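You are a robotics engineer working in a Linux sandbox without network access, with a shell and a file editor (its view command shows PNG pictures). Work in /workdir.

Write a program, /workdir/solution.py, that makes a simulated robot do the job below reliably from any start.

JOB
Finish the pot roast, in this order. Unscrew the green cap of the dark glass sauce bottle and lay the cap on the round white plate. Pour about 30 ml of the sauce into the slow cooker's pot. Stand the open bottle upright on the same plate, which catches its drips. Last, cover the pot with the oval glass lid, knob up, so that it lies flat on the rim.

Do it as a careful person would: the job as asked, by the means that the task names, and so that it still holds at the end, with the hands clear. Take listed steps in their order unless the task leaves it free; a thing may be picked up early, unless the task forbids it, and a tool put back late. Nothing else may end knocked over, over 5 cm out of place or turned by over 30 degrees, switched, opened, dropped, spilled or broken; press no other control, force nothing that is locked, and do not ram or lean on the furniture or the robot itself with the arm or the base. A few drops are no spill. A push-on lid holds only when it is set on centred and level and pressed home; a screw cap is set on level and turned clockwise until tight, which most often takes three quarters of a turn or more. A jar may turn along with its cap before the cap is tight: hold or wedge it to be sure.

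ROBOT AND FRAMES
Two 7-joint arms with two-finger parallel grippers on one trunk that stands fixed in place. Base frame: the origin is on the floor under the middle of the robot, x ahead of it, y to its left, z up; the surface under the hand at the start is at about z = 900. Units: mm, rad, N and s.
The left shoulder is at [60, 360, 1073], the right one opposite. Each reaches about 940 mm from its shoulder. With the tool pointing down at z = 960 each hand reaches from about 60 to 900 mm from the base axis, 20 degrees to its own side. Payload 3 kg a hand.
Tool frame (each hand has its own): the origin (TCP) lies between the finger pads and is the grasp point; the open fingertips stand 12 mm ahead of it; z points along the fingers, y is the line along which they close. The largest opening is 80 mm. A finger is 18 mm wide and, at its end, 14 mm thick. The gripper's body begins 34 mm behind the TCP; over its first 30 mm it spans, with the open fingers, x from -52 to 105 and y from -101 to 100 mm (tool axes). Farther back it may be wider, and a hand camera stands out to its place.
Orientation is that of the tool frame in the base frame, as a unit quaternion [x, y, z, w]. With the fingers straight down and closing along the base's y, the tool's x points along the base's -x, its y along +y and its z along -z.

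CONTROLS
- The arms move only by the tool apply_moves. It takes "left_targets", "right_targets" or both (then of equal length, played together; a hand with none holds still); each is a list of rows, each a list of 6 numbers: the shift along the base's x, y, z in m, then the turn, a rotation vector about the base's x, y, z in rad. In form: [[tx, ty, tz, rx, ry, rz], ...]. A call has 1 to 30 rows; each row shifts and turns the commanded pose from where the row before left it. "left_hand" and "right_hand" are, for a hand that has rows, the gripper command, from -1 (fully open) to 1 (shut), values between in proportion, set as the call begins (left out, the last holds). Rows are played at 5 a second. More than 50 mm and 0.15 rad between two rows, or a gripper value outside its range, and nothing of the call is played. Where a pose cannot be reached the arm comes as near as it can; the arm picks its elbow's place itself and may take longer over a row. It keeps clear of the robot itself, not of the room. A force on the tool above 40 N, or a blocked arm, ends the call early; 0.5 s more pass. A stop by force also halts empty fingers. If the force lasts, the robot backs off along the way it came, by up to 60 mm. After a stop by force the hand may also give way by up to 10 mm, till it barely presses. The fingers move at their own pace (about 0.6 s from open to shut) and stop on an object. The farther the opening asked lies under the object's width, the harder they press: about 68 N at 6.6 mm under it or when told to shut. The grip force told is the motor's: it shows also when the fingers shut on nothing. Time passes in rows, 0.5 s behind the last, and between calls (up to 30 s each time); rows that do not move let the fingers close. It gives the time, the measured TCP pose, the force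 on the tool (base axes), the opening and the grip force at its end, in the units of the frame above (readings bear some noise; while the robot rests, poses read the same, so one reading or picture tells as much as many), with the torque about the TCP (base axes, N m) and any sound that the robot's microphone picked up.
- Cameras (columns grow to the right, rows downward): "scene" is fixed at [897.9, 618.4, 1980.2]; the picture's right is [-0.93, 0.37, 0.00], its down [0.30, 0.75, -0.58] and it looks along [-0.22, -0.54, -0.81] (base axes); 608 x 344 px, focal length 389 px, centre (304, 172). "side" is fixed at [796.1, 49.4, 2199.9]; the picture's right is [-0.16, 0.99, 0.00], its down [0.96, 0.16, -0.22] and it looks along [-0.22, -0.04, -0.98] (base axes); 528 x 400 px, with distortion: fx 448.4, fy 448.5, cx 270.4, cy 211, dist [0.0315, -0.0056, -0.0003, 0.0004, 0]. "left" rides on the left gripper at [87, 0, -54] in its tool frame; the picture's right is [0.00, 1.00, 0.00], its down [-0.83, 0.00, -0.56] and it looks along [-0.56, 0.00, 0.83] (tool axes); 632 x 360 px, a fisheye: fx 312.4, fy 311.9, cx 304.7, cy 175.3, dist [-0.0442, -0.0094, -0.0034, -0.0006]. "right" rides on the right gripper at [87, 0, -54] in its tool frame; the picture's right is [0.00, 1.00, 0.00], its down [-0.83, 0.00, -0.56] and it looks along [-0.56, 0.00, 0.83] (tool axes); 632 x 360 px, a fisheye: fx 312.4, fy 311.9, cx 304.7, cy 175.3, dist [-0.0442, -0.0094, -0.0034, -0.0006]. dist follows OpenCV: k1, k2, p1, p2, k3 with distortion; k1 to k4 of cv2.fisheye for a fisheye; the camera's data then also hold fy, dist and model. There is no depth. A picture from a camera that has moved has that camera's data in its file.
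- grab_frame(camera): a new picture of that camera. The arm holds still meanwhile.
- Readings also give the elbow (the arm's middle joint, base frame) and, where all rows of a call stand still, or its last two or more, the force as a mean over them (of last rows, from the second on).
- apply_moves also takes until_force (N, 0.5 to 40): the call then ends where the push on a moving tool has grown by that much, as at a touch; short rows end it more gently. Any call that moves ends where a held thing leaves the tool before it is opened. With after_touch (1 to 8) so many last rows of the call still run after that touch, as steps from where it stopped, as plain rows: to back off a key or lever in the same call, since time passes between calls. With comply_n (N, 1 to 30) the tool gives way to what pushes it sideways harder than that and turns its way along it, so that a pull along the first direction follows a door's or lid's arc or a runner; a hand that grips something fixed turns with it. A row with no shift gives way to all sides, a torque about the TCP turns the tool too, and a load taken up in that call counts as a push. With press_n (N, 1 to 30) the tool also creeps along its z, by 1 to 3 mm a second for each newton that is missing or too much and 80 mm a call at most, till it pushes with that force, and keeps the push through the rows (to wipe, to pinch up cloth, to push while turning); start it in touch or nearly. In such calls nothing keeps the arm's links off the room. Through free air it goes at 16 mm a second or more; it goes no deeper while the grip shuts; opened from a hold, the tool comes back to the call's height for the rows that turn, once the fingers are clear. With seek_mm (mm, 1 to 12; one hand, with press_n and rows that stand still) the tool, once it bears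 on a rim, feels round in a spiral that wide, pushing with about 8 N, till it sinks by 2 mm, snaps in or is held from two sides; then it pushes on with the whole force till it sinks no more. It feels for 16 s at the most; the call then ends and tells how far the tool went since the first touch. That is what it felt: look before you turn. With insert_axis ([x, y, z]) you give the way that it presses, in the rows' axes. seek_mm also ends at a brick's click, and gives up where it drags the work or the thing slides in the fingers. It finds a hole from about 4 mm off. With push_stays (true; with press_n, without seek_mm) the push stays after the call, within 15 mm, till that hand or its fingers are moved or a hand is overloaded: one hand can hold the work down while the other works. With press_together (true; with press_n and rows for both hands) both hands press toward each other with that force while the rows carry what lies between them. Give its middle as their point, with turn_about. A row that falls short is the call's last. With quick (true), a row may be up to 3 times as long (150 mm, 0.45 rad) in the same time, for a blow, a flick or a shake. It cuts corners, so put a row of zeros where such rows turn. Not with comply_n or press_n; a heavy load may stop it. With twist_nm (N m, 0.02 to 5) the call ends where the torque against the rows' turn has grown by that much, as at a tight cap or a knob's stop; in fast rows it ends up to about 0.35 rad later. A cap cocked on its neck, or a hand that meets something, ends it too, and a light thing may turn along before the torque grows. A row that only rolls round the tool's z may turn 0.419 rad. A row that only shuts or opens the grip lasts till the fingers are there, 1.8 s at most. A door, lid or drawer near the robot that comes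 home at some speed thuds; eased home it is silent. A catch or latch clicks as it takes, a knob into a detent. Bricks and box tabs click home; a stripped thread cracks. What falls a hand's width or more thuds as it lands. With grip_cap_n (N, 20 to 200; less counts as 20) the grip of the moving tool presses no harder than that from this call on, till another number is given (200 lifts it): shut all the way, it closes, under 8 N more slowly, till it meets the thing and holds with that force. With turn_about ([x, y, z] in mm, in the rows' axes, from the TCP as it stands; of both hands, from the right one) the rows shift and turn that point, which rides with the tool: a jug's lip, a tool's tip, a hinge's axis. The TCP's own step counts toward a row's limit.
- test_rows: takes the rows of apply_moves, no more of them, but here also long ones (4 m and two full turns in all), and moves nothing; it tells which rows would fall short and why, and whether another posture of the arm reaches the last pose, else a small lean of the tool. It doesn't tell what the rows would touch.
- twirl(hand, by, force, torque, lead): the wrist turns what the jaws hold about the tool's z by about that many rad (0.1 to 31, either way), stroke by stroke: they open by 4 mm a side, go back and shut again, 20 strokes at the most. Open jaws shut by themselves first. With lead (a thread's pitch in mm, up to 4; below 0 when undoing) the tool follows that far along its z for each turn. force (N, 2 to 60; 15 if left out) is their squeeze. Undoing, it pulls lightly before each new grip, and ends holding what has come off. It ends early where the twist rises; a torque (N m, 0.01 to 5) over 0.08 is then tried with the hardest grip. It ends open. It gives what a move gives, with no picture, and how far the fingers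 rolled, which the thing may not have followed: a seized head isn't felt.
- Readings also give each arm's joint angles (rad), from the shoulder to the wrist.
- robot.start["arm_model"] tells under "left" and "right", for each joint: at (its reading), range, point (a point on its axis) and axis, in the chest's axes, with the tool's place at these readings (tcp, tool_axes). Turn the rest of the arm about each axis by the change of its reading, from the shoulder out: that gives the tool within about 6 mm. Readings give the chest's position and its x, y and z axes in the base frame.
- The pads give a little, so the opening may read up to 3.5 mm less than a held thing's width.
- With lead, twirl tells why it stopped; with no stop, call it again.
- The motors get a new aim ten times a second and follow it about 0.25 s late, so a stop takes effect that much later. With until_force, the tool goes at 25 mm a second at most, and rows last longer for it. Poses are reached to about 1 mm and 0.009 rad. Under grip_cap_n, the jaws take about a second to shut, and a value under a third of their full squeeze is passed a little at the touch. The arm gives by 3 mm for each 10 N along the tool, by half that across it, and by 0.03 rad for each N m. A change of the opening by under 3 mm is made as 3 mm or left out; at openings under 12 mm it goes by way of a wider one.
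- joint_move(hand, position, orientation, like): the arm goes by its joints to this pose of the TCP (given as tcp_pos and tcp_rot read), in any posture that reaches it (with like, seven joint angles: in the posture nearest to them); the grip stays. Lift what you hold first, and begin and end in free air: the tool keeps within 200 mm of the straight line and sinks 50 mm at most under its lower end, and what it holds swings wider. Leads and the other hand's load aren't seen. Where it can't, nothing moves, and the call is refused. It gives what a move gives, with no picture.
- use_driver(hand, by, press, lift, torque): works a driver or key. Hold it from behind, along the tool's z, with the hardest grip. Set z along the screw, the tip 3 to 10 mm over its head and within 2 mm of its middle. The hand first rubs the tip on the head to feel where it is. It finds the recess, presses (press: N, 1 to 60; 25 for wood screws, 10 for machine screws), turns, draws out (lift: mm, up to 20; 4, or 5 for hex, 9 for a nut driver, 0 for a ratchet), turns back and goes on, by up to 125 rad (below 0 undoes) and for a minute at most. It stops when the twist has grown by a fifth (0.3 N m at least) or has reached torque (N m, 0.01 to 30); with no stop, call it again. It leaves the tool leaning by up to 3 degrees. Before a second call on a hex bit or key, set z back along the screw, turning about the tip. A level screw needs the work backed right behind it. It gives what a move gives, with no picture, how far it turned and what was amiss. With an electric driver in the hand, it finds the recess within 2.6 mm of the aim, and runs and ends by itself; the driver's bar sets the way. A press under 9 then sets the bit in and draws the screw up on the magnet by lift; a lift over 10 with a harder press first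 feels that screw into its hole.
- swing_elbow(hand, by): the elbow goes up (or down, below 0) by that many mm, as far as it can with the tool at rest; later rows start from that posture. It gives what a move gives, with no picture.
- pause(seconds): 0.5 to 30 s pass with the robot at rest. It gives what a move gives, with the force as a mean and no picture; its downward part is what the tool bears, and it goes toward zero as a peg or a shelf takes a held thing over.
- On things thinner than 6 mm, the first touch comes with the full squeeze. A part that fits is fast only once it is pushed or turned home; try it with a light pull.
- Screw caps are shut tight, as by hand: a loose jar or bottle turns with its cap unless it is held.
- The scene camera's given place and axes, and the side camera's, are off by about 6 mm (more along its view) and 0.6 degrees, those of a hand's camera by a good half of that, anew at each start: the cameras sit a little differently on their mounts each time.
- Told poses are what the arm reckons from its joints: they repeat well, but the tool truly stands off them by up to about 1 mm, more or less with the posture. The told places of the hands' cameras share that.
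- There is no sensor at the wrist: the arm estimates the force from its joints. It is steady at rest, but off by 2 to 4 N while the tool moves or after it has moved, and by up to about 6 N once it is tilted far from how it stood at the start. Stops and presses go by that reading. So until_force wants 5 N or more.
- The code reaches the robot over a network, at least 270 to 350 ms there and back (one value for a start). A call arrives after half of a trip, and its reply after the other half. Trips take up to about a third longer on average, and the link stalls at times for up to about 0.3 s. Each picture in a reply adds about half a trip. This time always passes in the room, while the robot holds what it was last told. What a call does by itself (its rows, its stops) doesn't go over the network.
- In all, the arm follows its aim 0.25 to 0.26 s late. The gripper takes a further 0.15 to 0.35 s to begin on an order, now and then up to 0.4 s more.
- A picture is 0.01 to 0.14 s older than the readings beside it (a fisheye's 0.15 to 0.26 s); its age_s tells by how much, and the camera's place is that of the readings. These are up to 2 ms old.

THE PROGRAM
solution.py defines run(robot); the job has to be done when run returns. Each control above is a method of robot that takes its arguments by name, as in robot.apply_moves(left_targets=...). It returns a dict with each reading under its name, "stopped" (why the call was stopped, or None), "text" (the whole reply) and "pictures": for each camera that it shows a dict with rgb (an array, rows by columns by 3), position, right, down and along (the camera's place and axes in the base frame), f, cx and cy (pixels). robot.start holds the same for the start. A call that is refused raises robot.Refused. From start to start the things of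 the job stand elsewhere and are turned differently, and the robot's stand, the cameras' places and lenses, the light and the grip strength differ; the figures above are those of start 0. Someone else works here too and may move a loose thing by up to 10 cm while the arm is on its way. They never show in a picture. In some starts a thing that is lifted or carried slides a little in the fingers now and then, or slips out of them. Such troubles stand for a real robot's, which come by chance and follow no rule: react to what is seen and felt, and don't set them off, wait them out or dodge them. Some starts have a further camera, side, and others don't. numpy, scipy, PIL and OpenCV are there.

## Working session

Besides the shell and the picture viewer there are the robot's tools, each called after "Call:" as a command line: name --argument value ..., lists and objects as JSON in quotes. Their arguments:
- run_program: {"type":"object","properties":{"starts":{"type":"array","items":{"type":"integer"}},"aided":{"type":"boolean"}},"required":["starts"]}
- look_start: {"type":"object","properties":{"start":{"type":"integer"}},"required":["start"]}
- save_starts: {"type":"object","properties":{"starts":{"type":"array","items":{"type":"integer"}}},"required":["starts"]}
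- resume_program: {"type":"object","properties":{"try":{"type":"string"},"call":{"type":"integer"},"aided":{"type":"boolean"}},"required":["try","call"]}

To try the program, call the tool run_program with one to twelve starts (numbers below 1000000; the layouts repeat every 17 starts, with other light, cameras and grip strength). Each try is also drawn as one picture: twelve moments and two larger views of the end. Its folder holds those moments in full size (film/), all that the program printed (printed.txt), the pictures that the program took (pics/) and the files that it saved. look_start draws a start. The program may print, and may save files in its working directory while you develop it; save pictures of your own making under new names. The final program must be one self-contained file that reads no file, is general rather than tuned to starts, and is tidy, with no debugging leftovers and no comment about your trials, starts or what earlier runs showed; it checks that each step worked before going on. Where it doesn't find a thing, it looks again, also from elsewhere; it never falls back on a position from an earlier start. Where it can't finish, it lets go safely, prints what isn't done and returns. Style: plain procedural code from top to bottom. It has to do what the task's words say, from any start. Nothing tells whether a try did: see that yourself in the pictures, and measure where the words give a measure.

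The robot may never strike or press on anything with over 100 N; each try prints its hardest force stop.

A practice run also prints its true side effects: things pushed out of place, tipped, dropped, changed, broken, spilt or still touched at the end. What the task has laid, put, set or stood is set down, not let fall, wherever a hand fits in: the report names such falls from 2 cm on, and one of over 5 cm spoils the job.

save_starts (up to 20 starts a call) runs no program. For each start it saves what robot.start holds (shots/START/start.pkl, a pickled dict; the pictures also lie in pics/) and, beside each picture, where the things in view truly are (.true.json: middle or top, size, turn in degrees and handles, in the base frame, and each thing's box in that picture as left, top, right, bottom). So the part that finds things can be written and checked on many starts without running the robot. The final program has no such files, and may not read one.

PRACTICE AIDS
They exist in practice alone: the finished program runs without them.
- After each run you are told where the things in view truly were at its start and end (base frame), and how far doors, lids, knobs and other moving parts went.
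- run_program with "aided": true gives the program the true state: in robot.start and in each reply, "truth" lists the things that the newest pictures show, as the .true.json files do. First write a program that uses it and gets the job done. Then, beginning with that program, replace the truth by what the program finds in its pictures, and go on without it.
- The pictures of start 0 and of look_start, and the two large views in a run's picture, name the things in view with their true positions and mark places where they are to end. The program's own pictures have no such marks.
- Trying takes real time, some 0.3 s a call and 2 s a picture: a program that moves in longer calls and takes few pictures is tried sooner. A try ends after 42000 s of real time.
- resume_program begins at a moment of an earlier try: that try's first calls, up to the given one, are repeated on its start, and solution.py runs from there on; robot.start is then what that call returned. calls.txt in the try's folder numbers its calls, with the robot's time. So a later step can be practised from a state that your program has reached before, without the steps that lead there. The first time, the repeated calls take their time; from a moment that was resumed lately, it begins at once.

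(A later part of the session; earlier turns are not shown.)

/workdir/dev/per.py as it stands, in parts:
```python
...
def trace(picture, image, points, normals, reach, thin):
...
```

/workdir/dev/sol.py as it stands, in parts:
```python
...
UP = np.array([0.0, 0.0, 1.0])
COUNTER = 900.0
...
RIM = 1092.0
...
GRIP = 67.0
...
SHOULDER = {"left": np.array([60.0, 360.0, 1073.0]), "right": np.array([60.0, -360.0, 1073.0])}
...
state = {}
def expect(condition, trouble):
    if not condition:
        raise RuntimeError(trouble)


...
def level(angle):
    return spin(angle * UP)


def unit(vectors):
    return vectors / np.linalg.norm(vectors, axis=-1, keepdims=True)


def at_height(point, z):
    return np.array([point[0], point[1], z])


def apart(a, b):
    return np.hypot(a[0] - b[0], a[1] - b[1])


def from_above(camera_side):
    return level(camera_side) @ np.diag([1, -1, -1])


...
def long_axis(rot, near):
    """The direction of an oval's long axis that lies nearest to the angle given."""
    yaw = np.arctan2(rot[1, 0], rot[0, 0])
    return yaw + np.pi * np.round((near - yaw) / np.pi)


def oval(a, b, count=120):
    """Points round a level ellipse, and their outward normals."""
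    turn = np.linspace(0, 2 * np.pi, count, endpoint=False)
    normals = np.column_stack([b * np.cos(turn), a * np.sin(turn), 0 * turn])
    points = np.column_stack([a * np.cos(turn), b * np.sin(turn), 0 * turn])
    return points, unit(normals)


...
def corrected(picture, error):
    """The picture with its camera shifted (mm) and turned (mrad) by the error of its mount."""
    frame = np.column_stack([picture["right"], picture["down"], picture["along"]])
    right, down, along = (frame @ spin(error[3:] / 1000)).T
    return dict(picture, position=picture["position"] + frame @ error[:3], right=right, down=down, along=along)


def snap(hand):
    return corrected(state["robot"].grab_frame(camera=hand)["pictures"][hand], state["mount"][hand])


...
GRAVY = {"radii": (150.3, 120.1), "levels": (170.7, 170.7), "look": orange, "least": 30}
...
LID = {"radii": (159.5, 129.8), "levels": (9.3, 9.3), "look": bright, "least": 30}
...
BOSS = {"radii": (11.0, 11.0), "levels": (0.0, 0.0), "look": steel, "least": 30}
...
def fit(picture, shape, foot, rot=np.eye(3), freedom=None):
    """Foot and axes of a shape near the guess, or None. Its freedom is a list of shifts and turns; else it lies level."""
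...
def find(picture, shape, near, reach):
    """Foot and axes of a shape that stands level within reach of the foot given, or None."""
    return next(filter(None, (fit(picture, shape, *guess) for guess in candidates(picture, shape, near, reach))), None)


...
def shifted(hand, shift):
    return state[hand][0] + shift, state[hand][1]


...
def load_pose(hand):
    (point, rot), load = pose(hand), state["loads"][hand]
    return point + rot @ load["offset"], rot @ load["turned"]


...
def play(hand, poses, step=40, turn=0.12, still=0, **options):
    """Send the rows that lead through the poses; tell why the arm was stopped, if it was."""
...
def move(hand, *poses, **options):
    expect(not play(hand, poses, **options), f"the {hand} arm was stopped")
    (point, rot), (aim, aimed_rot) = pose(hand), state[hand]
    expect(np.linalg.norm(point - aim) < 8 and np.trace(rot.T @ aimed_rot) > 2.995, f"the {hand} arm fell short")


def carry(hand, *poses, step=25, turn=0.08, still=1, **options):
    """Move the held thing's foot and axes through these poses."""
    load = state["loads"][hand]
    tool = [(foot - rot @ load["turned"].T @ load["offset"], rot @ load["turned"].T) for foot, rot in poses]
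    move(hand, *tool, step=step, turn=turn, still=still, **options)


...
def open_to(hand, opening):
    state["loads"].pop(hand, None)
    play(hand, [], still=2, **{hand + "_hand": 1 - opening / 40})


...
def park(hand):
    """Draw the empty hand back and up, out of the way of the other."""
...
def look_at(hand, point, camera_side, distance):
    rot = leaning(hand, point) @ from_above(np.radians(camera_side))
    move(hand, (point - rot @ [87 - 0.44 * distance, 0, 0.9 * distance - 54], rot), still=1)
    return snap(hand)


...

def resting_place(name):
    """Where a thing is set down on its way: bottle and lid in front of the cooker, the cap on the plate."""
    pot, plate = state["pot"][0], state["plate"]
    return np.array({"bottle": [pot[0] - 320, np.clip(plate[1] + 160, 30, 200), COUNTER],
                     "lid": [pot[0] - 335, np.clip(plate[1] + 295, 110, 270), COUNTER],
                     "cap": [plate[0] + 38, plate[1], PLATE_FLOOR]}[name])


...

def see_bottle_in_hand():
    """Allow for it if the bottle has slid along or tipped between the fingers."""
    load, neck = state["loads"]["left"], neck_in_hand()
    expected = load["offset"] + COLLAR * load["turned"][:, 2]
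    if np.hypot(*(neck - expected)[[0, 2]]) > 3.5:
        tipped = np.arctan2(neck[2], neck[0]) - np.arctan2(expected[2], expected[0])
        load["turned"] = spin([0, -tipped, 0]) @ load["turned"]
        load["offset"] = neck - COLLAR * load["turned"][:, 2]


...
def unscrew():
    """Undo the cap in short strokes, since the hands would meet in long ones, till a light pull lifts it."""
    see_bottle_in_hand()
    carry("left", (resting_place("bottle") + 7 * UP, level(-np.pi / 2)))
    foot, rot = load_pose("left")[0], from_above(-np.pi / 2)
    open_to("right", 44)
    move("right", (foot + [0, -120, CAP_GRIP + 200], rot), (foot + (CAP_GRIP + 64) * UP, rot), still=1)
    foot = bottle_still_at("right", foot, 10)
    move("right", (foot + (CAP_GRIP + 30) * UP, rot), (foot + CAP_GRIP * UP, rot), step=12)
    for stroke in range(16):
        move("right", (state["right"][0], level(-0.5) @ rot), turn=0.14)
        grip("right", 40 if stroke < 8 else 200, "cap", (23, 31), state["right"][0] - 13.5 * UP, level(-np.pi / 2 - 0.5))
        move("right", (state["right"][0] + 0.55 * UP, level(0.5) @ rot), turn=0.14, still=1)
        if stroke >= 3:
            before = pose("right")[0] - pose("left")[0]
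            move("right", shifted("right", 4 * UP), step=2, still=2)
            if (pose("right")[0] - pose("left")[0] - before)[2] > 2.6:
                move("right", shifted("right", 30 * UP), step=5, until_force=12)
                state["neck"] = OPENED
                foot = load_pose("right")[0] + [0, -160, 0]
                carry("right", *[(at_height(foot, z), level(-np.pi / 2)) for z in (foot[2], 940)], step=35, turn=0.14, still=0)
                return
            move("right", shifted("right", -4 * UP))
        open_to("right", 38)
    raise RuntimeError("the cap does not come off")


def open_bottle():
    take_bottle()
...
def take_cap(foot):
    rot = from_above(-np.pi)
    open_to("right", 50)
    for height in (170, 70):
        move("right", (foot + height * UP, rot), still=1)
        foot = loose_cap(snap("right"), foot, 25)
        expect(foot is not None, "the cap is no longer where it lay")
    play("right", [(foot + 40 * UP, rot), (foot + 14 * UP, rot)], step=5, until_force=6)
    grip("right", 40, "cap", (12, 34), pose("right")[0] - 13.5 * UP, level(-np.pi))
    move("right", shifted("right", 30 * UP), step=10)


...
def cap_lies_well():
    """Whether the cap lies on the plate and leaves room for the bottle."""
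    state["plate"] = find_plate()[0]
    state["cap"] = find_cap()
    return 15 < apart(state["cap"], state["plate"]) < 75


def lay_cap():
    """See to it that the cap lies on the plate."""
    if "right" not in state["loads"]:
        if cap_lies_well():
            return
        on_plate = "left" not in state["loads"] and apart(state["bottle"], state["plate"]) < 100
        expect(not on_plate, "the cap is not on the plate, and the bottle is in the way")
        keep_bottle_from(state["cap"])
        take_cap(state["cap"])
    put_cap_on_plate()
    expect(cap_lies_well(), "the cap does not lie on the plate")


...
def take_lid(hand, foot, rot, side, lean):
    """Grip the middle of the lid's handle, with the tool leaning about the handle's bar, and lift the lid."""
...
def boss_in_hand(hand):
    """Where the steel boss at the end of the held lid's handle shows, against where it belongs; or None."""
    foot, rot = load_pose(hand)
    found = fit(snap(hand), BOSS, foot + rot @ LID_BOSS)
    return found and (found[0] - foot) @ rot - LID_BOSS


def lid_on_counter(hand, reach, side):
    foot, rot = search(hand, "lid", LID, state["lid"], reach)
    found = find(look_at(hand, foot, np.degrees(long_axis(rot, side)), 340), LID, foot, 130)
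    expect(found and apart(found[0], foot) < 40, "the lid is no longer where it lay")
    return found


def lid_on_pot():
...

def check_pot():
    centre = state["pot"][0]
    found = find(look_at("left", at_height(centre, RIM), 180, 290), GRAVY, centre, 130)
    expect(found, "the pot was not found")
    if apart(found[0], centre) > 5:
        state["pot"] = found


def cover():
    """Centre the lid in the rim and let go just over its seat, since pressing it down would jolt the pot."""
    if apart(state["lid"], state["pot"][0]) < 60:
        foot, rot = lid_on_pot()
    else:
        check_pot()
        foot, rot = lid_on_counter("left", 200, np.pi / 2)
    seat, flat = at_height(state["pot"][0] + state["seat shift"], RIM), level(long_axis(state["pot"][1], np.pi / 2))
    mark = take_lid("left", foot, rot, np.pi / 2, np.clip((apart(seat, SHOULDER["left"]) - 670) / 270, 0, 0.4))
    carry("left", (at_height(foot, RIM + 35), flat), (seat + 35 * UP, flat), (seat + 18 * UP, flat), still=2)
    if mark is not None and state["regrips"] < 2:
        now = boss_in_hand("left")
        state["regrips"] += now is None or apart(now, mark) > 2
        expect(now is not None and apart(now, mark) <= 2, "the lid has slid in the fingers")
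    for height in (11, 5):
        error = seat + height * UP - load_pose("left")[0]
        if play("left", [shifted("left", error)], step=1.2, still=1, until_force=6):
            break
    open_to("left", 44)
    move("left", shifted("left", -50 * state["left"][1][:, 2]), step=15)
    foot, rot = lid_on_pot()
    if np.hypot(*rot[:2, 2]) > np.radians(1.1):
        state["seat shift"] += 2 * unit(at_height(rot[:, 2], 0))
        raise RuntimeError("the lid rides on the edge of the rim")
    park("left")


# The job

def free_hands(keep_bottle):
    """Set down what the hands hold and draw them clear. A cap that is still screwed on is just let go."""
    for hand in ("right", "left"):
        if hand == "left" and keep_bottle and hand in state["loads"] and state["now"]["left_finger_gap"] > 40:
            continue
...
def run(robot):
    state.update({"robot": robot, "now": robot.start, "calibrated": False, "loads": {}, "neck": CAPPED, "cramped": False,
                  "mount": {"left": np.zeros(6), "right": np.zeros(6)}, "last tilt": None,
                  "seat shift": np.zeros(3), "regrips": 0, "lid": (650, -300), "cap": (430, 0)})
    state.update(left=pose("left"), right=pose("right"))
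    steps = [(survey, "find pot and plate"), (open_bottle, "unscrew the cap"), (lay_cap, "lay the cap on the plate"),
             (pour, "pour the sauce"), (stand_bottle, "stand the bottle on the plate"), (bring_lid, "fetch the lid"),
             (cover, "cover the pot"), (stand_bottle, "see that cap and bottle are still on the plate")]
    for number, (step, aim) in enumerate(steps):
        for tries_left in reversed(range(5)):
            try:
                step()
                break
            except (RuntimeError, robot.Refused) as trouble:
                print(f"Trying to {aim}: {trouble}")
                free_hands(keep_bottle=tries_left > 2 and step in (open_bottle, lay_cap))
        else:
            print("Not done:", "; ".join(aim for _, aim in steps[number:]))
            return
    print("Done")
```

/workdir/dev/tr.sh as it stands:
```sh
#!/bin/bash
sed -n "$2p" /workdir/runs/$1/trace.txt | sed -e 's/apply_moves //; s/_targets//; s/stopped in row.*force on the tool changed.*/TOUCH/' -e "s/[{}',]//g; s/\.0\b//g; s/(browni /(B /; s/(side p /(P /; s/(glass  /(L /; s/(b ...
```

```bash
cd /workdir; cat dev/tr.sh; awk '$1>=178 || /^#/' runs/024_start27/trace.txt | sed -n '/^178 /,$p' | sed -E "s/ q\[[^]]*\]//; s/\('browni'[^)]*\),? ?//; s/\('side p'[^)]*\),? ?//; s/\('bottle'[^)]*\),? ?//; s/apply_moves //; s/_targets//" | cut -c1-190
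```

```text
#!/bin/bash
sed -n "$2p" /workdir/runs/$1/trace.txt | sed -e 's/apply_moves //; s/_targets//; s/stopped in row.*force on the tool changed.*/TOUCH/' -e "s/[{}',]//g; s/\.0\b//g; s/(browni /(B /; s/(side p /(P /; s/(glass  /(L /; s/(bottle /(C /" | cut -c1-${3:-170}
178 pic left [('glass ', [366.0, 112.0, 938.0], 90.0, 0)]
179 296.4 {'left': 15} l [500.6, 329.1, 1369.5] F[0.3, 0.3, -0.4] gap 80.0/0.1  
180 pic left [('glass ', [366.0, 112.0, 938.0], 90.0, 0)]
181 299.5 {'left': 9} l [364.7, 171.5, 1152.0] F[0.7, 0.9, -0.6] gap 80.0/0.0  
182 pic left [('glass ', [366.0, 112.0, 938.0], 90.0, 0)]
# lid_on_counter [365.4 110.9 900. ]
183 301.6 {'left': 2, 'left_hand': -0.10000000000000009} l [364.8, 171.7, 1152.1] F[0.8, 0.7, -0.8] gap 44.0/0.0  
184 303.9 {'left': 7} l [365.4, 109.7, 1011.6] F[-0.7, 0.3, -0.2] gap 44.0/0.1  
185 pic left [('glass ', [366.0, 112.0, 938.0], 90.0, 0), ]
186 306.2 {'left': 5} l [365.8, 109.7, 967.6] F[-0.4, -0.7, 0.0] gap 44.0/0.1  
187 pic left [('glass ', [366.0, 112.0, 938.0], 90.0, 0), ]
188 308.6 {'left': 2, 'left_hand': 1, 'grip_cap_n': 200} l [365.7, 109.8, 967.5] F[-0.8, -0.4, 0.0] gap 14.4/67.9  
189 pic left [('glass ', [365.0, 112.0, 938.0], 90.0, 0), ]
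# boss_in_hand [ 0.8 -0.5  0. ]
190 311.0 {'left': 6} l [366.0, 109.7, 992.0] F[-0.6, 1.2, 0.0] gap 0.0/51.8 stopped in row 6 (left hand): the held thing left the tool; the commanded pose is now the measured one {'stopped 
191 312.8 pause {'seconds': 1} l [365.8, 109.7, 991.9] F[-0.7, 1.0, 0.1] gap 0.0/51.6  
# Trying to cover the pot: the lid is not in the left hand's grip
192 pic scene [('glass ', [366.0, 111.0, 938.0], 90.0, 0), ]
193 314.9 {'right': 2, 'right_hand': -0.25} r [429.6, -505.2, 1340.1] F[0.3, 0.4, 1.9] gap 50.4/0.0  
194 315.9 {'right': 1} r [429.6, -505.2, 1340.1] F[0.4, 0.4, 1.9] gap 50.4/0.0  
195 317.7 {'left': 2, 'left_hand': -0.25} l [365.8, 109.7, 991.9] F[-0.7, 0.9, 0.2] gap 49.6/0.0  
196 319.8 {'left': 6} l [365.7, 109.8, 1070.0] F[0.9, -0.4, -0.8] gap 49.6/0.2  
197 321.2 {'left': 3} l [365.4, 109.4, 1170.8] F[0.4, 0.5, -0.7] gap 49.6/0.1  
198 324.5 {'left': 11} l [430.2, 504.6, 1340.6] F[1.0, 1.4, -0.3] gap 49.6/0.1  
199 328.4 {'left': 15} l [651.1, 200.5, 1296.9] F[-0.6, 0.0, -0.5] gap 49.6/0.0  
200 pic left [('glass ', [366.0, 111.0, 938.0], 90.0, 0)]
201 332.9 {'left': 15} l [499.6, 329.1, 1369.8] F[0.1, 0.3, 0.1] gap 49.6/0.1  
202 pic left [('glass ', [366.0, 111.0, 938.0], 90.0, 0)]
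203 336.1 {'left': 9} l [364.4, 171.4, 1152.1] F[-0.9, 1.1, -0.8] gap 49.6/0.1  
204 pic left [('glass ', [366.0, 111.0, 938.0], 90.0, 0)]
# lid_on_counter [365.7 109.5 900. ]
205 338.3 {'left': 2, 'left_hand': -0.10000000000000009} l [364.5, 171.6, 1152.2] F[-1.1, 0.9, -1.0] gap 43.6/0.0  
206 340.5 {'left': 7} l [364.6, 109.9, 1012.3] F[0.4, 0.2, 0.8] gap 43.6/0.1  
207 pic left [('glass ', [418.0, 62.0, 938.0], 90.0, 0), ]
# Trying to cover the pot: the lid is no longer where it lay
208 342.3 {'right': 2, 'right_hand': -0.25} r [429.6, -505.3, 1340.1] F[-1.8, -0.9, -0.5] gap 50.4/0.0  
209 343.3 {'right': 1} r [429.6, -505.3, 1340.1] F[-1.8, -0.9, -0.4] gap 50.4/0.1  
210 344.8 {'left': 2, 'left_hand': -0.25} l [364.6, 110.1, 1012.5] F[0.6, 0.3, 0.9] gap 49.6/0.2  
211 346.8 {'left': 6} l [365.2, 109.7, 1090.8] F[-0.4, 0.8, -1.2] gap 49.6/0.1  
212 348.0 {'left': 2} l [364.7, 109.5, 1170.5] F[-0.6, -0.7, -0.6] gap 49.6/0.1  
213 351.2 {'left': 11} l [429.2, 504.8, 1340.3] F[0.3, 1.0, -0.4] gap 49.6/0.1  
214 355.1 {'left': 15} l [650.1, 200.4, 1297.6] F[-0.1, 0.3, -0.1] gap 49.6/0.1  
215 pic left [('glass ', [418.0, 62.0, 938.0], 90.0, 0)]
216 359.5 {'left': 15} l [499.0, 328.9, 1370.4] F[0.2, -0.1, -0.6] gap 49.6/0.1  
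217 pic left [('glass ', [418.0, 62.0, 938.0], 90.0, 0)]
218 362.7 {'left': 9} l [414.9, 122.1, 1152.8] F[0.6, 0.5, -0.1] gap 49.6/0.1  
219 pic left [('glass ', [418.0, 62.0, 938.0], 90.0, 0)]
# lid_on_counter [417.9  60.1 900. ]
220 364.8 {'left': 2, 'left_hand': -0.10000000000000009} l [415.1, 122.5, 1153.2] F[0.8, 0.8, 0.2] gap 43.6/0.2  
221 367.1 {'left': 7} l [416.7, 59.1, 1012.7] F[-0.3, -0.2, 0.1] gap 43.6/0.1  
222 pic left [('glass ', [418.0, 62.0, 938.0], 90.0, 0), ]
223 369.5 {'left': 5} l [416.6, 59.9, 968.2] F[-0.2, -0.4, 0.1] gap 43.6/0.0  
224 pic left [('glass ', [418.0, 62.0, 938.0], 90.0, 0), ]
225 371.6 {'left': 2, 'left_hand': 1, 'grip_cap_n': 200} l [416.7, 59.9, 968.5] F[0.3, 0.2, 0.3] gap 14.0/68.5  
226 pic left [('glass ', [417.0, 62.0, 938.0], 90.0, 0), ]
# boss_in_hand [ 1.5 -0.6 -0. ]
227 374.1 {'left': 6} l [417.0, 59.9, 992.8] F[-0.2, 0.5, -6.8] gap 14.0/68.5  
228 380.0 {'left': 25} l [699.3, 199.0, 1179.5] F[-0.7, 2.1, -6.8] gap 14.4/68.0  
229 pic left [('glass ', [699.0, 203.0, 1148.0], 90.0, 1)]
# boss_in_hand [ 3.4 -0.6  0. ]
230 382.8 {'left': 8, 'until_force': 6} l [700.0, 198.5, 1172.2] F[-1.1, 1.8, -7.0] gap 14.4/68.1  
231 385.1 {'left': 7, 'until_force': 6} l [699.8, 197.2, 1166.1] F[0.7, -0.9, -4.6] gap 14.4/67.7  
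232 386.7 {'left': 2, 'left_hand': -0.10000000000000009} l [699.5, 198.5, 1165.3] F[-0.2, 0.9, -0.5] gap 44.4/0.0  
233 388.4 {'left': 4} l [699.2, 197.6, 1214.8] F[-0.4, 0.0, -1.2] gap 44.4/0.1  
234 392.2 {'left': 15} l [650.2, 200.8, 1299.8] F[0.4, -0.7, 0.0] gap 44.4/0.1  
235 pic left [('glass ', [699.0, 202.0, 1134.0], 90.0, 2)]
# lid_on_pot (array([ 697.1,  201.9, 1095.2]), array([ 1. , -0.7]))
# Trying to cover the pot: the lid rides on the edge of the rim
236 pic scene [('glass ', [699.0, 202.0, 1134.0], 90.0, 2)]
237 394.4 {'right': 2, 'right_hand': -0.25} r [429.6, -505.2, 1340.1] F[0.4, -2.4, 1.1] gap 50.4/0.0  
238 395.4 {'right': 1} r [429.6, -505.2, 1340.1] F[0.4, -2.5, 1.1] gap 50.4/0.1  
239 397.1 {'left': 2, 'left_hand': -0.25} l [650.3, 200.9, 1299.5] F[0.4, -0.5, 0.0] gap 50.4/0.1  
240 400.6 {'left': 14} l [429.4, 504.2, 1342.2] F[0.8, 0.3, 0.3] gap 50.4/0.1  
241 404.4 {'left': 15} l [650.1, 200.2, 1298.7] F[0.4, -0.4, -1.0] gap 50.4/0.0  
242 pic left [('glass ', [699.0, 202.0, 1134.0], 90.0, 2)]
# lid_on_pot (array([ 697.2,  201.6, 1095.4]), array([ 1. , -0.7]))
243 406.3 {'left': 2, 'left_hand': -0.10000000000000009} l [649.9, 200.6, 1299.2] F[0.2, -0.4, -1.0] gap 44.4/0.0  
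244 410.3 {'left': 15} l [698.3, 201.3, 1209.7] F[0.6, 0.3, 0.0] gap 44.4/0.1  
245 pic left [('glass ', [699.0, 202.0, 1134.0], 90.0, 2)]
246 412.6 {'left': 5} l [697.0, 201.5, 1165.0] F[0.4, 0.0, -1.2] gap 44.4/0.1  
247 pic left [('glass ', [699.0, 202.0, 1134.0], 90.0, 2)]
248 414.7 {'left': 2, 'left_hand': 1, 'grip_cap_n': 200} l [698.5, 200.4, 1165.4] F[5.8, -2.9, 0.2] gap 14.0/67.9  
249 pic left [('glass ', [698.0, 201.0, 1135.0], 90.0, 2)]
# boss_in_hand [-1.2 -0.5  0. ]
250 417.0 {'left': 6} l [697.1, 201.2, 1190.5] F[0.3, -0.4, -0.4] gap 0.0/51.9 stopped in row 6 (left hand): the held thing left the tool; the commanded pose is now the measured one {'stoppe
251 418.9 pause {'seconds': 1} l [697.0, 201.2, 1190.4] F[0.5, -0.5, -0.4] gap 0.0/51.6  
# Trying to cover the pot: the lid is not in the left hand's grip
252 pic scene [('glass ', [698.0, 202.0, 1135.0], 90.0, 2)]
253 420.6 {'right': 2, 'right_hand': -0.25} r [429.7, -505.3, 1340.0] F[-1.1, 0.1, 0.7] gap 50.4/0.0  
254 421.6 {'right': 1} r [429.7, -505.3, 1340.0] F[-1.1, 0.2, 0.7] gap 50.4/0.0  
255 423.4 {'left': 2, 'left_hand': -0.25} l [697.0, 201.2, 1190.4] F[0.5, -0.4, -0.3] gap 50.4/0.0  
256 425.4 {'left': 6} l [697.7, 200.1, 1268.3] F[0.7, 0.0, -0.1] gap 50.4/0.0  
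257 426.4 {'left': 1} l [697.9, 199.9, 1268.3] F[1.0, 0.3, 0.2] gap 50.4/0.1  
258 429.4 {'left': 11} l [429.8, 505.1, 1340.5] F[0.2, 0.4, 0.4] gap 50.4/0.0  
259 433.3 {'left': 15} l [651.1, 200.8, 1296.6] F[-0.1, 0.3, 0.0] gap 50.4/0.0  
260 pic left [('glass ', [698.0, 202.0, 1135.0], 90.0, 2)]
# lid_on_pot (array([ 696. ,  202.7, 1095.5]), array([ 1. , -0.8]))
261 435.6 {'left': 2, 'left_hand': -0.10000000000000009} l [651.0, 200.9, 1296.5] F[-0.1, 0.0, -0.2] gap 44.4/0.2  
262 439.4 {'left': 15} l [697.6, 201.1, 1207.5] F[0.7, -0.5, -0.4] gap 44.4/0.0  
263 pic left [('glass ', [698.0, 202.0, 1135.0], 90.0, 2)]
264 441.8 {'left': 5} l [696.3, 201.4, 1162.5] F[-1.0, 1.1, 0.9] gap 44.4/0.1  
265 pic left [('glass ', [698.0, 202.0, 1135.0], 90.0, 2)]
266 444.4 {'left': 2, 'left_hand': 1, 'grip_cap_n': 200} l [697.7, 201.8, 1162.7] F[5.3, 1.0, 1.7] gap 14.4/67.6  
267 pic left [('glass ', [697.0, 203.0, 1135.0], 90.0, 2)]
# boss_in_hand [ 0.2 -0.5  0. ]
268 447.0 {'left': 6} l [697.0, 201.8, 1186.8] F[-0.9, 1.4, -7.0] gap 14.4/67.5  
269 448.8 {'left': 5} l [701.0, 198.0, 1176.7] F[-0.8, 0.2, -6.2] gap 14.4/67.8  
270 pic left [('glass ', [701.0, 198.0, 1149.0], 91.0, 0)]
# boss_in_hand [-0.3 -0.3 -0. ]
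271 451.5 {'left': 7, 'until_force': 6} l [702.2, 197.9, 1170.6] F[-1.2, 0.5, -6.4] gap 14.4/67.2  
272 453.7 {'left': 7, 'until_force': 6} l [701.4, 197.7, 1164.4] F[-0.7, -0.2, -4.5] gap 14.4/68.6  
273 455.3 {'left': 2, 'left_hand': -0.10000000000000009} l [700.9, 197.6, 1163.9] F[0.1, 0.3, 0.0] gap 43.6/0.0  
274 456.9 {'left': 4} l [700.8, 197.6, 1213.4] F[1.3, 0.3, -0.7] gap 43.6/0.0  
275 460.8 {'left': 15} l [650.4, 200.3, 1296.4] F[0.0, -0.5, -0.5] gap 43.6/0.0  
276 pic left [('glass ', [701.0, 198.0, 1135.0], 91.0, 2)]
# lid_on_pot (array([ 701.2,  194.9, 1095.9]), array([-1.,  1.]))
# Trying to cover the pot: the lid rides on the edge of the rim
277 pic scene [('glass ', [701.0, 198.0, 1135.0], 91.0, 2)]
278 463.0 {'right': 2, 'right_hand': -0.25} r [429.6, -505.3, 1340.0] F[0.5, -0.7, 1.3] gap 50.4/0.0  
279 464.0 {'right': 1} r [429.6, -505.3, 1340.0] F[0.5, -0.7, 1.3] gap 50.4/0.1  
280 465.5 {'left': 2, 'left_hand': -0.25} l [650.5, 200.4, 1296.3] F[-0.1, -0.5, -0.6] gap 49.6/0.1  
281 469.2 {'left': 14} l [429.0, 504.4, 1339.7] F[1.7, 0.0, -0.1] gap 49.6/0.1  
# Not done: cover the pot; see that cap and bottle are still on the plate
```

```bash
cd /workdir && cat > /tmp/t11.py <<'E'
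import sys,glob,re; sys.path.insert(0,'/workdir/dev')
from sol import *; import sol; from data import *
np.set_printoptions(precision=1,suppress=True,linewidth=170)
state['calibrated']=True
for r in sorted(glob.glob('runs/02[04]*')):
    T=open(r+'/trace.txt').read().split('\n'); L={e['n']:e for e in log(r[5:])}
    pot=None; o=[]
    for i,l in enumerate(T):
        if l.startswith('# calibrate') and pot is None: pot=np.array([float(v) for v in re.findall(r'-?\d+\.?\d*',l)[:2]])
        if l.startswith('# boss_in_hand'):
            n=int(T[i-1].split()[0]); e=L[n]; h=e['cam']; s=e['state']
            if h!='left': continue
            p=np.array(s[h+'_tcp_pos']); rot=Rotation.from_quat(s[h+'_tcp_rot']).as_matrix(); t=e['all']['glass lid']
            c=C(t); c[2]+=29; pic=corrected(e['pic'],e['mount'])
            flat=level(np.arctan2(rot[1,0],rot[0,0]))
            f=fit(pic,BOSS,p+flat@[46,0,-31])
            o.append(f"{'hi' if p[2]>1100 else 'lo'} true{((c-p)@flat)[:2]} boss{f and ((f[0]-p)@flat)[:2]-[46,0]} yaw{t['yaw']-np.degrees(np.arctan2(rot[1,0],rot[0,0])):.1f}")
    print(r[-7:],'pot err',pot-C(e['all']['pot rim'])[:2]); print('   '+'\n   '.join(o))
E
OMP_NUM_THREADS=1 timeout 500 python3 /tmp/t11.py; grep -n "lid_on_pot" runs/02[04]*/trace.txt | cut -c1-140
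```

```text
start13 pot err [ 1.  -0.2]
   lo true[-1.2 -0. ] boss[-2.   1.6] yaw0.2
   hi true[-0.8 -0.2] boss[-0.6  1.8] yaw-0.3
start14 pot err [ 0.1 -0.9]
   lo true[ 0.8 -0.6] boss[ 2.2 -1. ] yaw-0.2
   hi true[ 1.1 -0.5] boss[ 1.8 -1.2] yaw0.1
start15 pot err [0. 0.]
   lo true[ 0.5 -0.8] boss[ 1.3 -1.2] yaw0.0
   hi true[-0.1 -0.6] boss[ 1.3 -1.3] yaw0.1
_start6 pot err [ 0.1 -0.6]
   lo true[-0.3 -0.4] boss[ 0.5 -0.5] yaw-0.1
   hi true[-0.3 -0.2] boss[ 0.2 -0.8] yaw0.3
start27 pot err [ 0.1 -1.4]
   lo true[2.2 0.7] boss[ 2.  -0.5] yaw0.3
   lo true[ 2.1 -0.3] boss[ 2.2 -0.7] yaw-0.2
   hi true[4.  0.3] boss[ 4.1 -0.7] yaw-0.3
   hi true[0.6 0.5] boss[0.4 0.1] yaw0.3
   hi true[1.2 0.7] boss[ 0.4 -0.3] yaw0.2
   hi true[0. 0.] boss[-0.4 -0.6] yaw0.4
start29 pot err [-0.4 -1.1]
   lo true[ 1.6 -1.3] boss[0.3 0.7] yaw-0.4
   hi true[ 0.9 -0.2] boss[-0.1  0.8] yaw0.3
start31 pot err [ 0.1 -1. ]
   lo true[ 2.6 -0.6] boss[1.7 0.6] yaw0.0
   hi true[ 2.8 -0.7] boss[2.7 0.2] yaw0.2
start32 pot err [-0.3 -1.9]
   lo true[ 0.3 -1.1] boss[ 0.4 -0.8] yaw-0.3
   lo true[ 1.5 -0.8] boss[ 1.4 -1.1] yaw0.2
   hi true[ 6.  -2.3] boss[ 6.  -1.5] yaw-0.5
   lo true[ 0.1 -1.1] boss[ 0.5 -1.2] yaw0.4
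   hi true[ 0.1 -1.2] boss[ 0.  -0.8] yaw-0.4
start33 pot err [-0.8  1.9]
   lo true[-1.7 -0.3] boss[1.4 0.1] yaw-0.3
   hi true[-2.  -0.3] boss[1.6 0.3] yaw0.3
runs/020_start13/trace.txt:247:# lid_on_pot (array([ 702.8,   99.1, 1090.4]), array([-0.5, -0.3]))
runs/020_start14/trace.txt:241:# lid_on_pot (array([ 750. ,  149.1, 1091.3]), array([-0.5, -0.1]))
runs/020_start15/trace.txt:265:# lid_on_pot (array([ 750.1,  100.3, 1091.8]), array([-0.5, -0.1]))
runs/020_start6/trace.txt:247:# lid_on_pot (array([ 750.3,   98.8, 1091.4]), array([-0.6, -0.2]))
runs/024_start27/trace.txt:283:# lid_on_pot (array([ 697.1,  201.9, 1095.2]), array([ 1. , -0.7]))
runs/024_start27/trace.txt:292:# lid_on_pot (array([ 697.2,  201.6, 1095.4]), array([ 1. , -0.7]))
runs/024_start27/trace.txt:313:# lid_on_pot (array([ 696. ,  202.7, 1095.5]), array([ 1. , -0.8]))
runs/024_start27/trace.txt:332:# lid_on_pot (array([ 701.2,  194.9, 1095.9]), array([-1.,  1.]))
runs/024_start29/trace.txt:258:# lid_on_pot (array([ 749.3,  149.2, 1090.5]), array([-0.1, -0.4]))
runs/024_start31/trace.txt:235:# lid_on_pot (array([ 751.9,  148.7, 1090.4]), array([-0.7, -0. ]))
runs/024_start32/trace.txt:327:# lid_on_pot (array([ 749.4,   97.5, 1091.4]), array([-0.4,  0.1]))
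runs/024_start33/trace.txt:255:# lid_on_pot (array([ 748.6,  201.2, 1091.5]), array([-0.5, -0.2]))
```

```bash
cd /workdir && cat > dev/t2.sh <<'E'
#!/bin/bash
# dev/t2.sh RUN from to
sed -n "/^$2 /,/^$3 /p" /workdir/runs/$1/trace.txt | sed -E "s/ q\[[^]]*\]//; s/apply_moves //; s/_targets//; s/stopped in row ([0-9]+).*tool changed.*/TOUCH r\1/; s/stopped in row ([0-9]+).*left the tool.*/LEFT-TOOL r\1/; s/[{}',]//g; s/\.0\b//g; s/\(browni /(B /; s/\(side p /(P /; s/\(glass  /(L /; s/\(bottle /(C /" | cut -c1-${4:-150}
E
chmod +x dev/t2.sh; dev/t2.sh 024_start32 39 47; echo ...; dev/t2.sh 024_start32 236 256
```

```text
39 pic left [(B [411 -101 963] -113 0) (P [378 -307 910] 62 0) (L [742 -346 938] -2 0) (C [411 -101 1021] -113 0)]
# neck_in_hand [43.4  0.5 -0.8]
40 70.8 left: 1 l [409.2 -100.7 967.2] F[-1 3.3 -0.2] gap 79.9/0.1  
41 73.1 left: 2 left_hand: 1 grip_cap_n: 200 l [409.3 -100.7 967.4] F[-1.2 3.4 -0.5] gap 45.6/65.6  
42 pic left [(B [410 -101 963] -113 0) (P [378 -307 910] 62 0) (L [742 -346 938] -2 0) (C [409 -101 1022] -113 0)]
# neck_in_hand [43.2  1.6  0.2]
43 75.9 left: 4 l [410.8 -100.2 995.9] F[-2.1 2.3 0.7] gap 38.2/60.7  
44 77.7 pause seconds: 1 l [410.8 -100.2 995.9] F[-2.4 2.2 0.9] gap 38.2/60.7  
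# Trying to unscrew the cap: the bottle is not in the left hands grip
45 pic scene [(B [411 -101 963] -108 0) (P [378 -307 910] 62 0) (L [742 -346 938] -2 0) (C [411 -102 1022] -108 0)]
46 80 right: 2 right_hand: -0.25 r [429.8 -503.5 1339.6] F[3.3 0.6 -2.3] gap 50/0  
47 81.1 right: 1 r [429.8 -503.5 1339.6] F[3.3 0.7 -2.3] gap 50/0.1  
...
236 pic left [(B [365 -307 969] -106 0) (P [378 -307 910] 62 0) (L [419 109 938] 89 0) (C [418 -309 914] 60 0)]
237 401.6 left: 5 l [418.3 108.4 968.2] F[-1.6 0.9 0.2] gap 43.8/0.2  
238 pic left [(B [365 -307 969] -106 0) (P [378 -307 910] 62 0) (L [419 109 938] 89 0) (C [418 -309 914] 60 0)]
239 403.9 left: 2 left_hand: 1 grip_cap_n: 200 l [418.2 108.5 968.2] F[-1.2 0.9 0.3] gap 14.3/67.5  
240 pic left [(B [365 -307 969] -106 0) (P [378 -307 910] 62 0) (L [419 110 938] 89 0) (C [418 -309 914] 60 0)]
# boss_in_hand [ 0.8 -1.  -0. ]
241 406.5 left: 6 l [418.1 108.8 993.8] F[-0.3 2.2 -9.7] gap 14.1/68  
242 412.5 left: 26 l [750.8 98 1179.5] F[-1.2 1.1 -6.3] gap 14.3/68.1  
243 pic left [(B [365 -307 969] -106 0) (P [378 -307 910] 62 0) (L [753 104 1148] 90 1)]
# boss_in_hand [ 5.6 -1.7  0. ]
# Trying to cover the pot: the lid has slid in the fingers
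244 pic scene [(B [365 -307 969] -106 0) (P [378 -307 910] 62 0) (L [752 104 1148] 90 1)]
245 414.7 right: 2 right_hand: -0.25 r [429.7 -504.4 1339.5] F[1.3 -1.2 -1.6] gap 50.4/0.1  
246 415.7 right: 1 r [429.7 -504.4 1339.5] F[1.3 -1.2 -1.5] gap 50.4/0  
247 419.8 left: 16 l [415.2 97.7 1200.2] F[-0.1 0.3 -7] gap 14.3/68  
248 422.8 left: 11 l [414.8 109.7 995] F[-1.3 1.6 -6.7] gap 14.3/67.9  
249 428.6 left: 30 until_force: 6 l [415.3 110.1 969.9] F[-2.1 0.7 -6.6] gap 14.3/68 TOUCH r24
250 430.2 left: 2 left_hand: -0.25 l [415 110 969.7] F[-2.1 1.1 -0.6] gap 50.3/0.1  
251 432.3 left: 6 l [397.7 109.1 1046.1] F[-1.2 1.8 -2.2] gap 50.3/0.1  
252 434.1 left: 4 l [384.9 108.7 1170.2] F[-0.4 1 -2.3] gap 50.3/0.2  
253 437.1 left: 11 l [429.4 504.3 1340.8] F[-0.2 0.5 -1.1] gap 50.3/0  
254 441.2 left: 15 l [672.2 111.2 1288.4] F[-1.4 1.4 0] gap 50.3/0  
255 pic left [(B [365 -307 969] -106 0) (P [378 -307 910] 62 0) (L [417 118 938] 90 0)]
256 445.6 left: 15 l [500 330.2 1371.2] F[0.3 1.5 0.5] gap 50.3/0  
```

```bash
cd /workdir && cat > /tmp/t12.py <<'E'
import sys,glob,re; sys.path.insert(0,'/workdir/dev')
from sol import *; import sol; from data import *
np.set_printoptions(precision=1,suppress=True,linewidth=170)
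state['calibrated']=True
E=[];B=[]
for r in sorted(glob.glob('runs/02[014]*')):
    T=open(r+'/trace.txt').read().split('\n'); L={e['n']:e for e in log(r[5:])}
    l=[l for l in T if l.startswith('# calibrate')][0]; pot=np.array([float(v) for v in re.findall(r'-?\d+\.?\d*',l)[:2]])
    tp=C(L[max(L)]['all']['pot rim']); tp=np.round(tp/50)*50; E.append(pot-tp[:2]); o=[]
    for e in L.values():
        s=e['state']; rot=Rotation.from_quat(s['left_tcp_rot']).as_matrix(); tilt=np.degrees(np.arccos(rot[2,0]))
        if e['cam']=='left' and 38<tilt<42 and 44<s['left_finger_gap']<47:
            pic=corrected(e['pic'],e['mount']); f=find(pic,GRAVY,at_height(tp,900)+[60,-50,0],130); o.append(f and (f[0]-tp)[:2]); im=pic['rgb']
    for i,l in enumerate(T):
        if l.startswith('# boss_in_hand') and 'None' not in l:
            e=L[int(T[i-1].split()[0])]; h=e['cam']; s=e['state']; p=np.array(s[h+'_tcp_pos']); rot=Rotation.from_quat(s[h+'_tcp_rot']).as_matrix()
            flat=level(np.arctan2(rot[1,0],rot[0,0])); c=C(e['all']['glass lid']); f=fit(corrected(e['pic'],e['mount']),BOSS,at_height(p,c[2]-2)+flat@[46,0,0])
            if f and h=='right': B.append(((f[0]-c)@flat)[:2])
    print(r[-7:],E[-1],o)
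print(np.mean(E,0),np.std(E,0)); print(np.array(B).T,np.mean(B,0))
cv2.imwrite('/tmp/v/a.png',im[:,:,::-1])
E
OMP_NUM_THREADS=1 timeout 550 python3 /tmp/t12.py
```

```text
start13 [ 1.  -0.2] [array([-0.4,  1.9])]
start14 [ 0.1 -0.9] [array([-0.3,  0. ])]
start15 [0. 0.] [array([ 0.1, -0. ])]
_start6 [ 0.1 -0.6] [array([ 0.4, -1. ])]
start17 [-0.7 -0.1] [array([ 0.2, -0.7])]
start18 [-0.3 -0.6] [array([-0.2,  0.3])]
start19 [-0.3  0.5] [array([-0.1, -0.7])]
start20 [-1.1 -0.3] [array([-0.9,  0.1])]
start21 [0.2 0.2] [array([0.6, 0.2])]
start22 [-0.2 -1.3] [array([-0.2,  0.7])]
start23 [ 1.1 -0.8] [array([-0.5, -0.4])]
start24 [-1.1 -0.4] [array([-0.6, -0.6])]
start25 [1.  1.2] [array([ 0.7, -0.8])]
start26 [0.7 0.2] [array([-0.4,  1.3])]
start27 [ 0.1 -1.4] [array([ 0.2, -0.8])]
start29 [-0.4 -1.1] [array([0.6, 0.7])]
start31 [ 0.1 -1. ] [array([-0.3, -0.6])]
start32 [-0.3 -1.9] [array([-1.2, -1.3])]
start33 [-0.8  1.9] [array([-1.1,  1. ])]
[-0.  -0.3] [0.6 0.9]
[[45.5 46.2 46.4 45.9 46.1 45.4 46.4 46.  45.6]
 [ 0.2 -0.   0.7  0.7  1.3 -1.  -0.6 -1.6  0.3]] [45.9  0. ]/tmp/t12.py:11: RuntimeWarning: invalid value encountered in arccos
  s=e['state']; rot=Rotation.from_quat(s['left_tcp_rot']).as_matrix(); tilt=np.degrees(np.arccos(rot[2,0]))
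```

```bash
cd /workdir && python3 - <<'E'
s=open('dev/sol.py').read()
def rep(a,b,n=1):
    global s
    assert s.count(a)>=1,a
    s=s.replace(a,b)
def between(a,b,new):
    global s
    i=s.index(a); j=s.index(b,i); s=s[:i]+new+s[j:]
between('def check_pot','# The job','''def cover():
    """Centre the lid over the rim and let go just over its seat, since pressing it down would jolt the pot."""
    if apart(state["lid"], state["pot"][0]) < 60:
        foot, rot = lid_on_pot()
        way = []
    else:
        check_pot(look_at("left", at_height(state["pot"][0], RIM), 180, 290))
        foot, rot = lid_on_counter("left", 200, np.pi / 2)
        clear_of_dial = np.array([min(foot[0], state["pot"][0][0] - 325), foot[1], COUNTER + 25])
        way = [clear_of_dial, at_height(clear_of_dial, RIM + 35)]
    seat, flat = at_height(state["pot"][0] + state["seat shift"], RIM), level(long_axis(state["pot"][1], np.pi / 2))
    before = take_lid("left", foot, rot, np.pi / 2, np.clip((apart(seat, SHOULDER["left"]) - 670) / 270, 0, 0.4))
    carry("left", *[(point, flat) for point in way + [seat + 35 * UP, seat + 18 * UP]], still=2)
    after, load = boss_in_hand("left"), state["loads"]["left"]
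    if before is not None:
        if (after is None or apart(after, before) > 6) and state["regrips"] < 2:
            state["regrips"] += 1
            raise RuntimeError("the lid has slid in the fingers")
        if after is not None:
            load["offset"] += load["turned"][:, 0] * (after[0] - before[0] / 2)
    for height in (11, 5.5):
        if play("left", [shifted("left", seat + height * UP - load_pose("left")[0])], step=1.2, still=1, until_force=6):
            break
    open_to("left", 44)
    move("left", shifted("left", -50 * state["left"][1][:, 2]), step=15)
    foot, rot = lid_on_pot()
    if np.max((foot + oval(*LID["radii"])[0] @ rot.T)[:, 2]) > RIM + 3.6:
        state["seat shift"] += unit(at_height(rot[:, 2], 0))
        raise RuntimeError("the lid rides on the edge of the rim")
    park("left")


''')
rep('''def resting_place(name):''','''def check_pot(picture):
    found = find(picture, GRAVY, state["pot"][0], 130)
    expect(found, "the pot was not found")
    if apart(found[0], state["pot"][0]) > 5:
        state["pot"] = found


def resting_place(name):''')
rep('''        see_bottle_in_hand()
        if state["last tilt"] is None:''','''        see_bottle_in_hand()
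        check_pot(snap("left"))
        if state["last tilt"] is None:''')
rep('''    see_bottle_in_hand()
    carry("left", (resting_place("bottle") + 7 * UP, level(-np.pi / 2)))
    foot, rot''','''    see_bottle_in_hand()
    offset = state["loads"]["left"]["offset"]
    expect(np.linalg.norm(offset + [GRIP, 0, 0]) < 8, "the bottle has slid in the fingers")
    carry("left", (resting_place("bottle") + 7 * UP, level(-np.pi / 2)))
    foot, rot''')
rep('move("right", shifted("right", 30 * UP), step=5, until_force=12)','move("right", shifted("right", 22 * UP), step=5, until_force=12)')
rep('''            open_to("right", 38)
            park("right")
            return
        carry''','''            open_to("right", 38)
            state["cap laid"] = True
            park("right")
            return
        carry''')
rep('''        if cap_lies_well():
            return
''','''        if cap_lies_well() and state["cap laid"]:
            return
''')
rep('''    rot = from_above(-np.pi)
    open_to("right", 50)
    for height''','''    rot, state["cap laid"] = from_above(-np.pi), False
    open_to("right", 50)
    for height''')
rep('"last tilt": None,\n','"cap laid": False, "last tilt": None,\n')
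rep('''        for tries_left in reversed(range(5)):''','''        for attempt in range(1, 10):''')
rep('keep_bottle=tries_left > 2 and step in (open_bottle, lay_cap))','keep_bottle=step is lay_cap and attempt % 3 > 0)')
open('dev/sol.py','w').write(s)
E
sed -n '/^def unscrew/,/^# The sauce/p' dev/sol.py
```

```text
def unscrew():
    """Undo the cap in short strokes, since the hands would meet in long ones, till a light pull lifts it."""
    see_bottle_in_hand()
    offset = state["loads"]["left"]["offset"]
    expect(np.linalg.norm(offset + [GRIP, 0, 0]) < 8, "the bottle has slid in the fingers")
    carry("left", (resting_place("bottle") + 7 * UP, level(-np.pi / 2)))
    foot, rot = load_pose("left")[0], from_above(-np.pi / 2)
    open_to("right", 44)
    move("right", (foot + [0, -120, CAP_GRIP + 200], rot), (foot + (CAP_GRIP + 64) * UP, rot), still=1)
    foot = bottle_still_at("right", foot, 10)
    move("right", (foot + (CAP_GRIP + 30) * UP, rot), (foot + CAP_GRIP * UP, rot), step=12)
    for stroke in range(16):
        move("right", (state["right"][0], level(-0.5) @ rot), turn=0.14)
        grip("right", 40 if stroke < 8 else 200, "cap", (23, 31), state["right"][0] - 13.5 * UP, level(-np.pi / 2 - 0.5))
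        move("right", (state["right"][0] + 0.55 * UP, level(0.5) @ rot), turn=0.14, still=1)
        if stroke >= 3:
            before = pose("right")[0] - pose("left")[0]
            move("right", shifted("right", 4 * UP), step=2, still=2)
            if (pose("right")[0] - pose("left")[0] - before)[2] > 2.6:
                move("right", shifted("right", 22 * UP), step=5, until_force=12)
                state["neck"] = OPENED
                foot = load_pose("right")[0] + [0, -160, 0]
                carry("right", *[(at_height(foot, z), level(-np.pi / 2)) for z in (foot[2], 940)], step=35, turn=0.14, still=0)
                return
            move("right", shifted("right", -4 * UP))
        open_to("right", 38)
    raise RuntimeError("the cap does not come off")


def open_bottle():
    take_bottle()
    if cap_is_on():
        state["neck"] = CAPPED
        unscrew()
    state["neck"] = OPENED
    expect(not cap_is_on(), "the cap is still on the bottle")


def find_cap():
    """Where the loose cap lies: looked for on the plate first, then round the place where it was last."""
    for number in range(len(LOOKOUTS["right"])):
        move("right", lookout("right", number), still=1)
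        picture = snap("right")
        for near, reach in ((at_height(state["plate"], PLATE_FLOOR), 80), (at_height(state["cap"], COUNTER), 250)):
            foot = loose_cap(picture, near, reach)
            if foot is not None:
                return foot
    raise RuntimeError("the cap was not found")


def take_cap(foot):
    rot, state["cap laid"] = from_above(-np.pi), False
    open_to("right", 50)
    for height in (170, 70):
        move("right", (foot + height * UP, rot), still=1)
        foot = loose_cap(snap("right"), foot, 25)
        expect(foot is not None, "the cap is no longer where it lay")
    play("right", [(foot + 40 * UP, rot), (foot + 14 * UP, rot)], step=5, until_force=6)
    grip("right", 40, "cap", (12, 34), pose("right")[0] - 13.5 * UP, level(-np.pi))
    move("right", shifted("right", 30 * UP), step=10)


def keep_bottle_from(place):
    """Have the left hand draw the bottle up and back if it is near where the right hand is about to go."""
    if "left" in state["loads"] and state["bottle"][1] < place[1] + 150:
        high = at_height(state["bottle"], 1150)
        carry("left", (high, level(-np.pi / 2)), (np.array([high[0], 430, high[2]]), level(-1.9)))


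def put_cap_on_plate():
    """Bring the held cap low over the far half of the plate, and lay it down with the fingers along the plate's edge."""
    for _ in range(3):
        keep_bottle_from(state["plate"])
        place, rot = resting_place("cap"), level(-np.pi)
        carry("right", (place + 30 * UP, rot), step=35, turn=0.14)
        if plate_in_place():
            carry("right", (place + 13 * UP, rot), step=9, still=0)
            lower("right", 24)
            open_to("right", 38)
            state["cap laid"] = True
            park("right")
            return
        carry("right", (place + 150 * UP, rot), step=35)
        state["plate"] = (find(snap("right"), PLATE, state["plate"], 130) or find_plate())[0]
    raise RuntimeError("the plate does not stay in its place")


def cap_lies_well():
    """Whether the cap lies on the plate and leaves room for the bottle."""
    state["plate"] = find_plate()[0]
    state["cap"] = find_cap()
    return 15 < apart(state["cap"], state["plate"]) < 75


def lay_cap():
    """See to it that the cap lies on the plate."""
    if "right" not in state["loads"]:
        if cap_lies_well() and state["cap laid"]:
            return
        on_plate = "left" not in state["loads"] and apart(state["bottle"], state["plate"]) < 100
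        expect(not on_plate, "the cap is not on the plate, and the bottle is in the way")
        keep_bottle_from(state["cap"])
        take_cap(state["cap"])
    put_cap_on_plate()
    expect(cap_lies_well(), "the cap does not lie on the plate")


# The sauce
```

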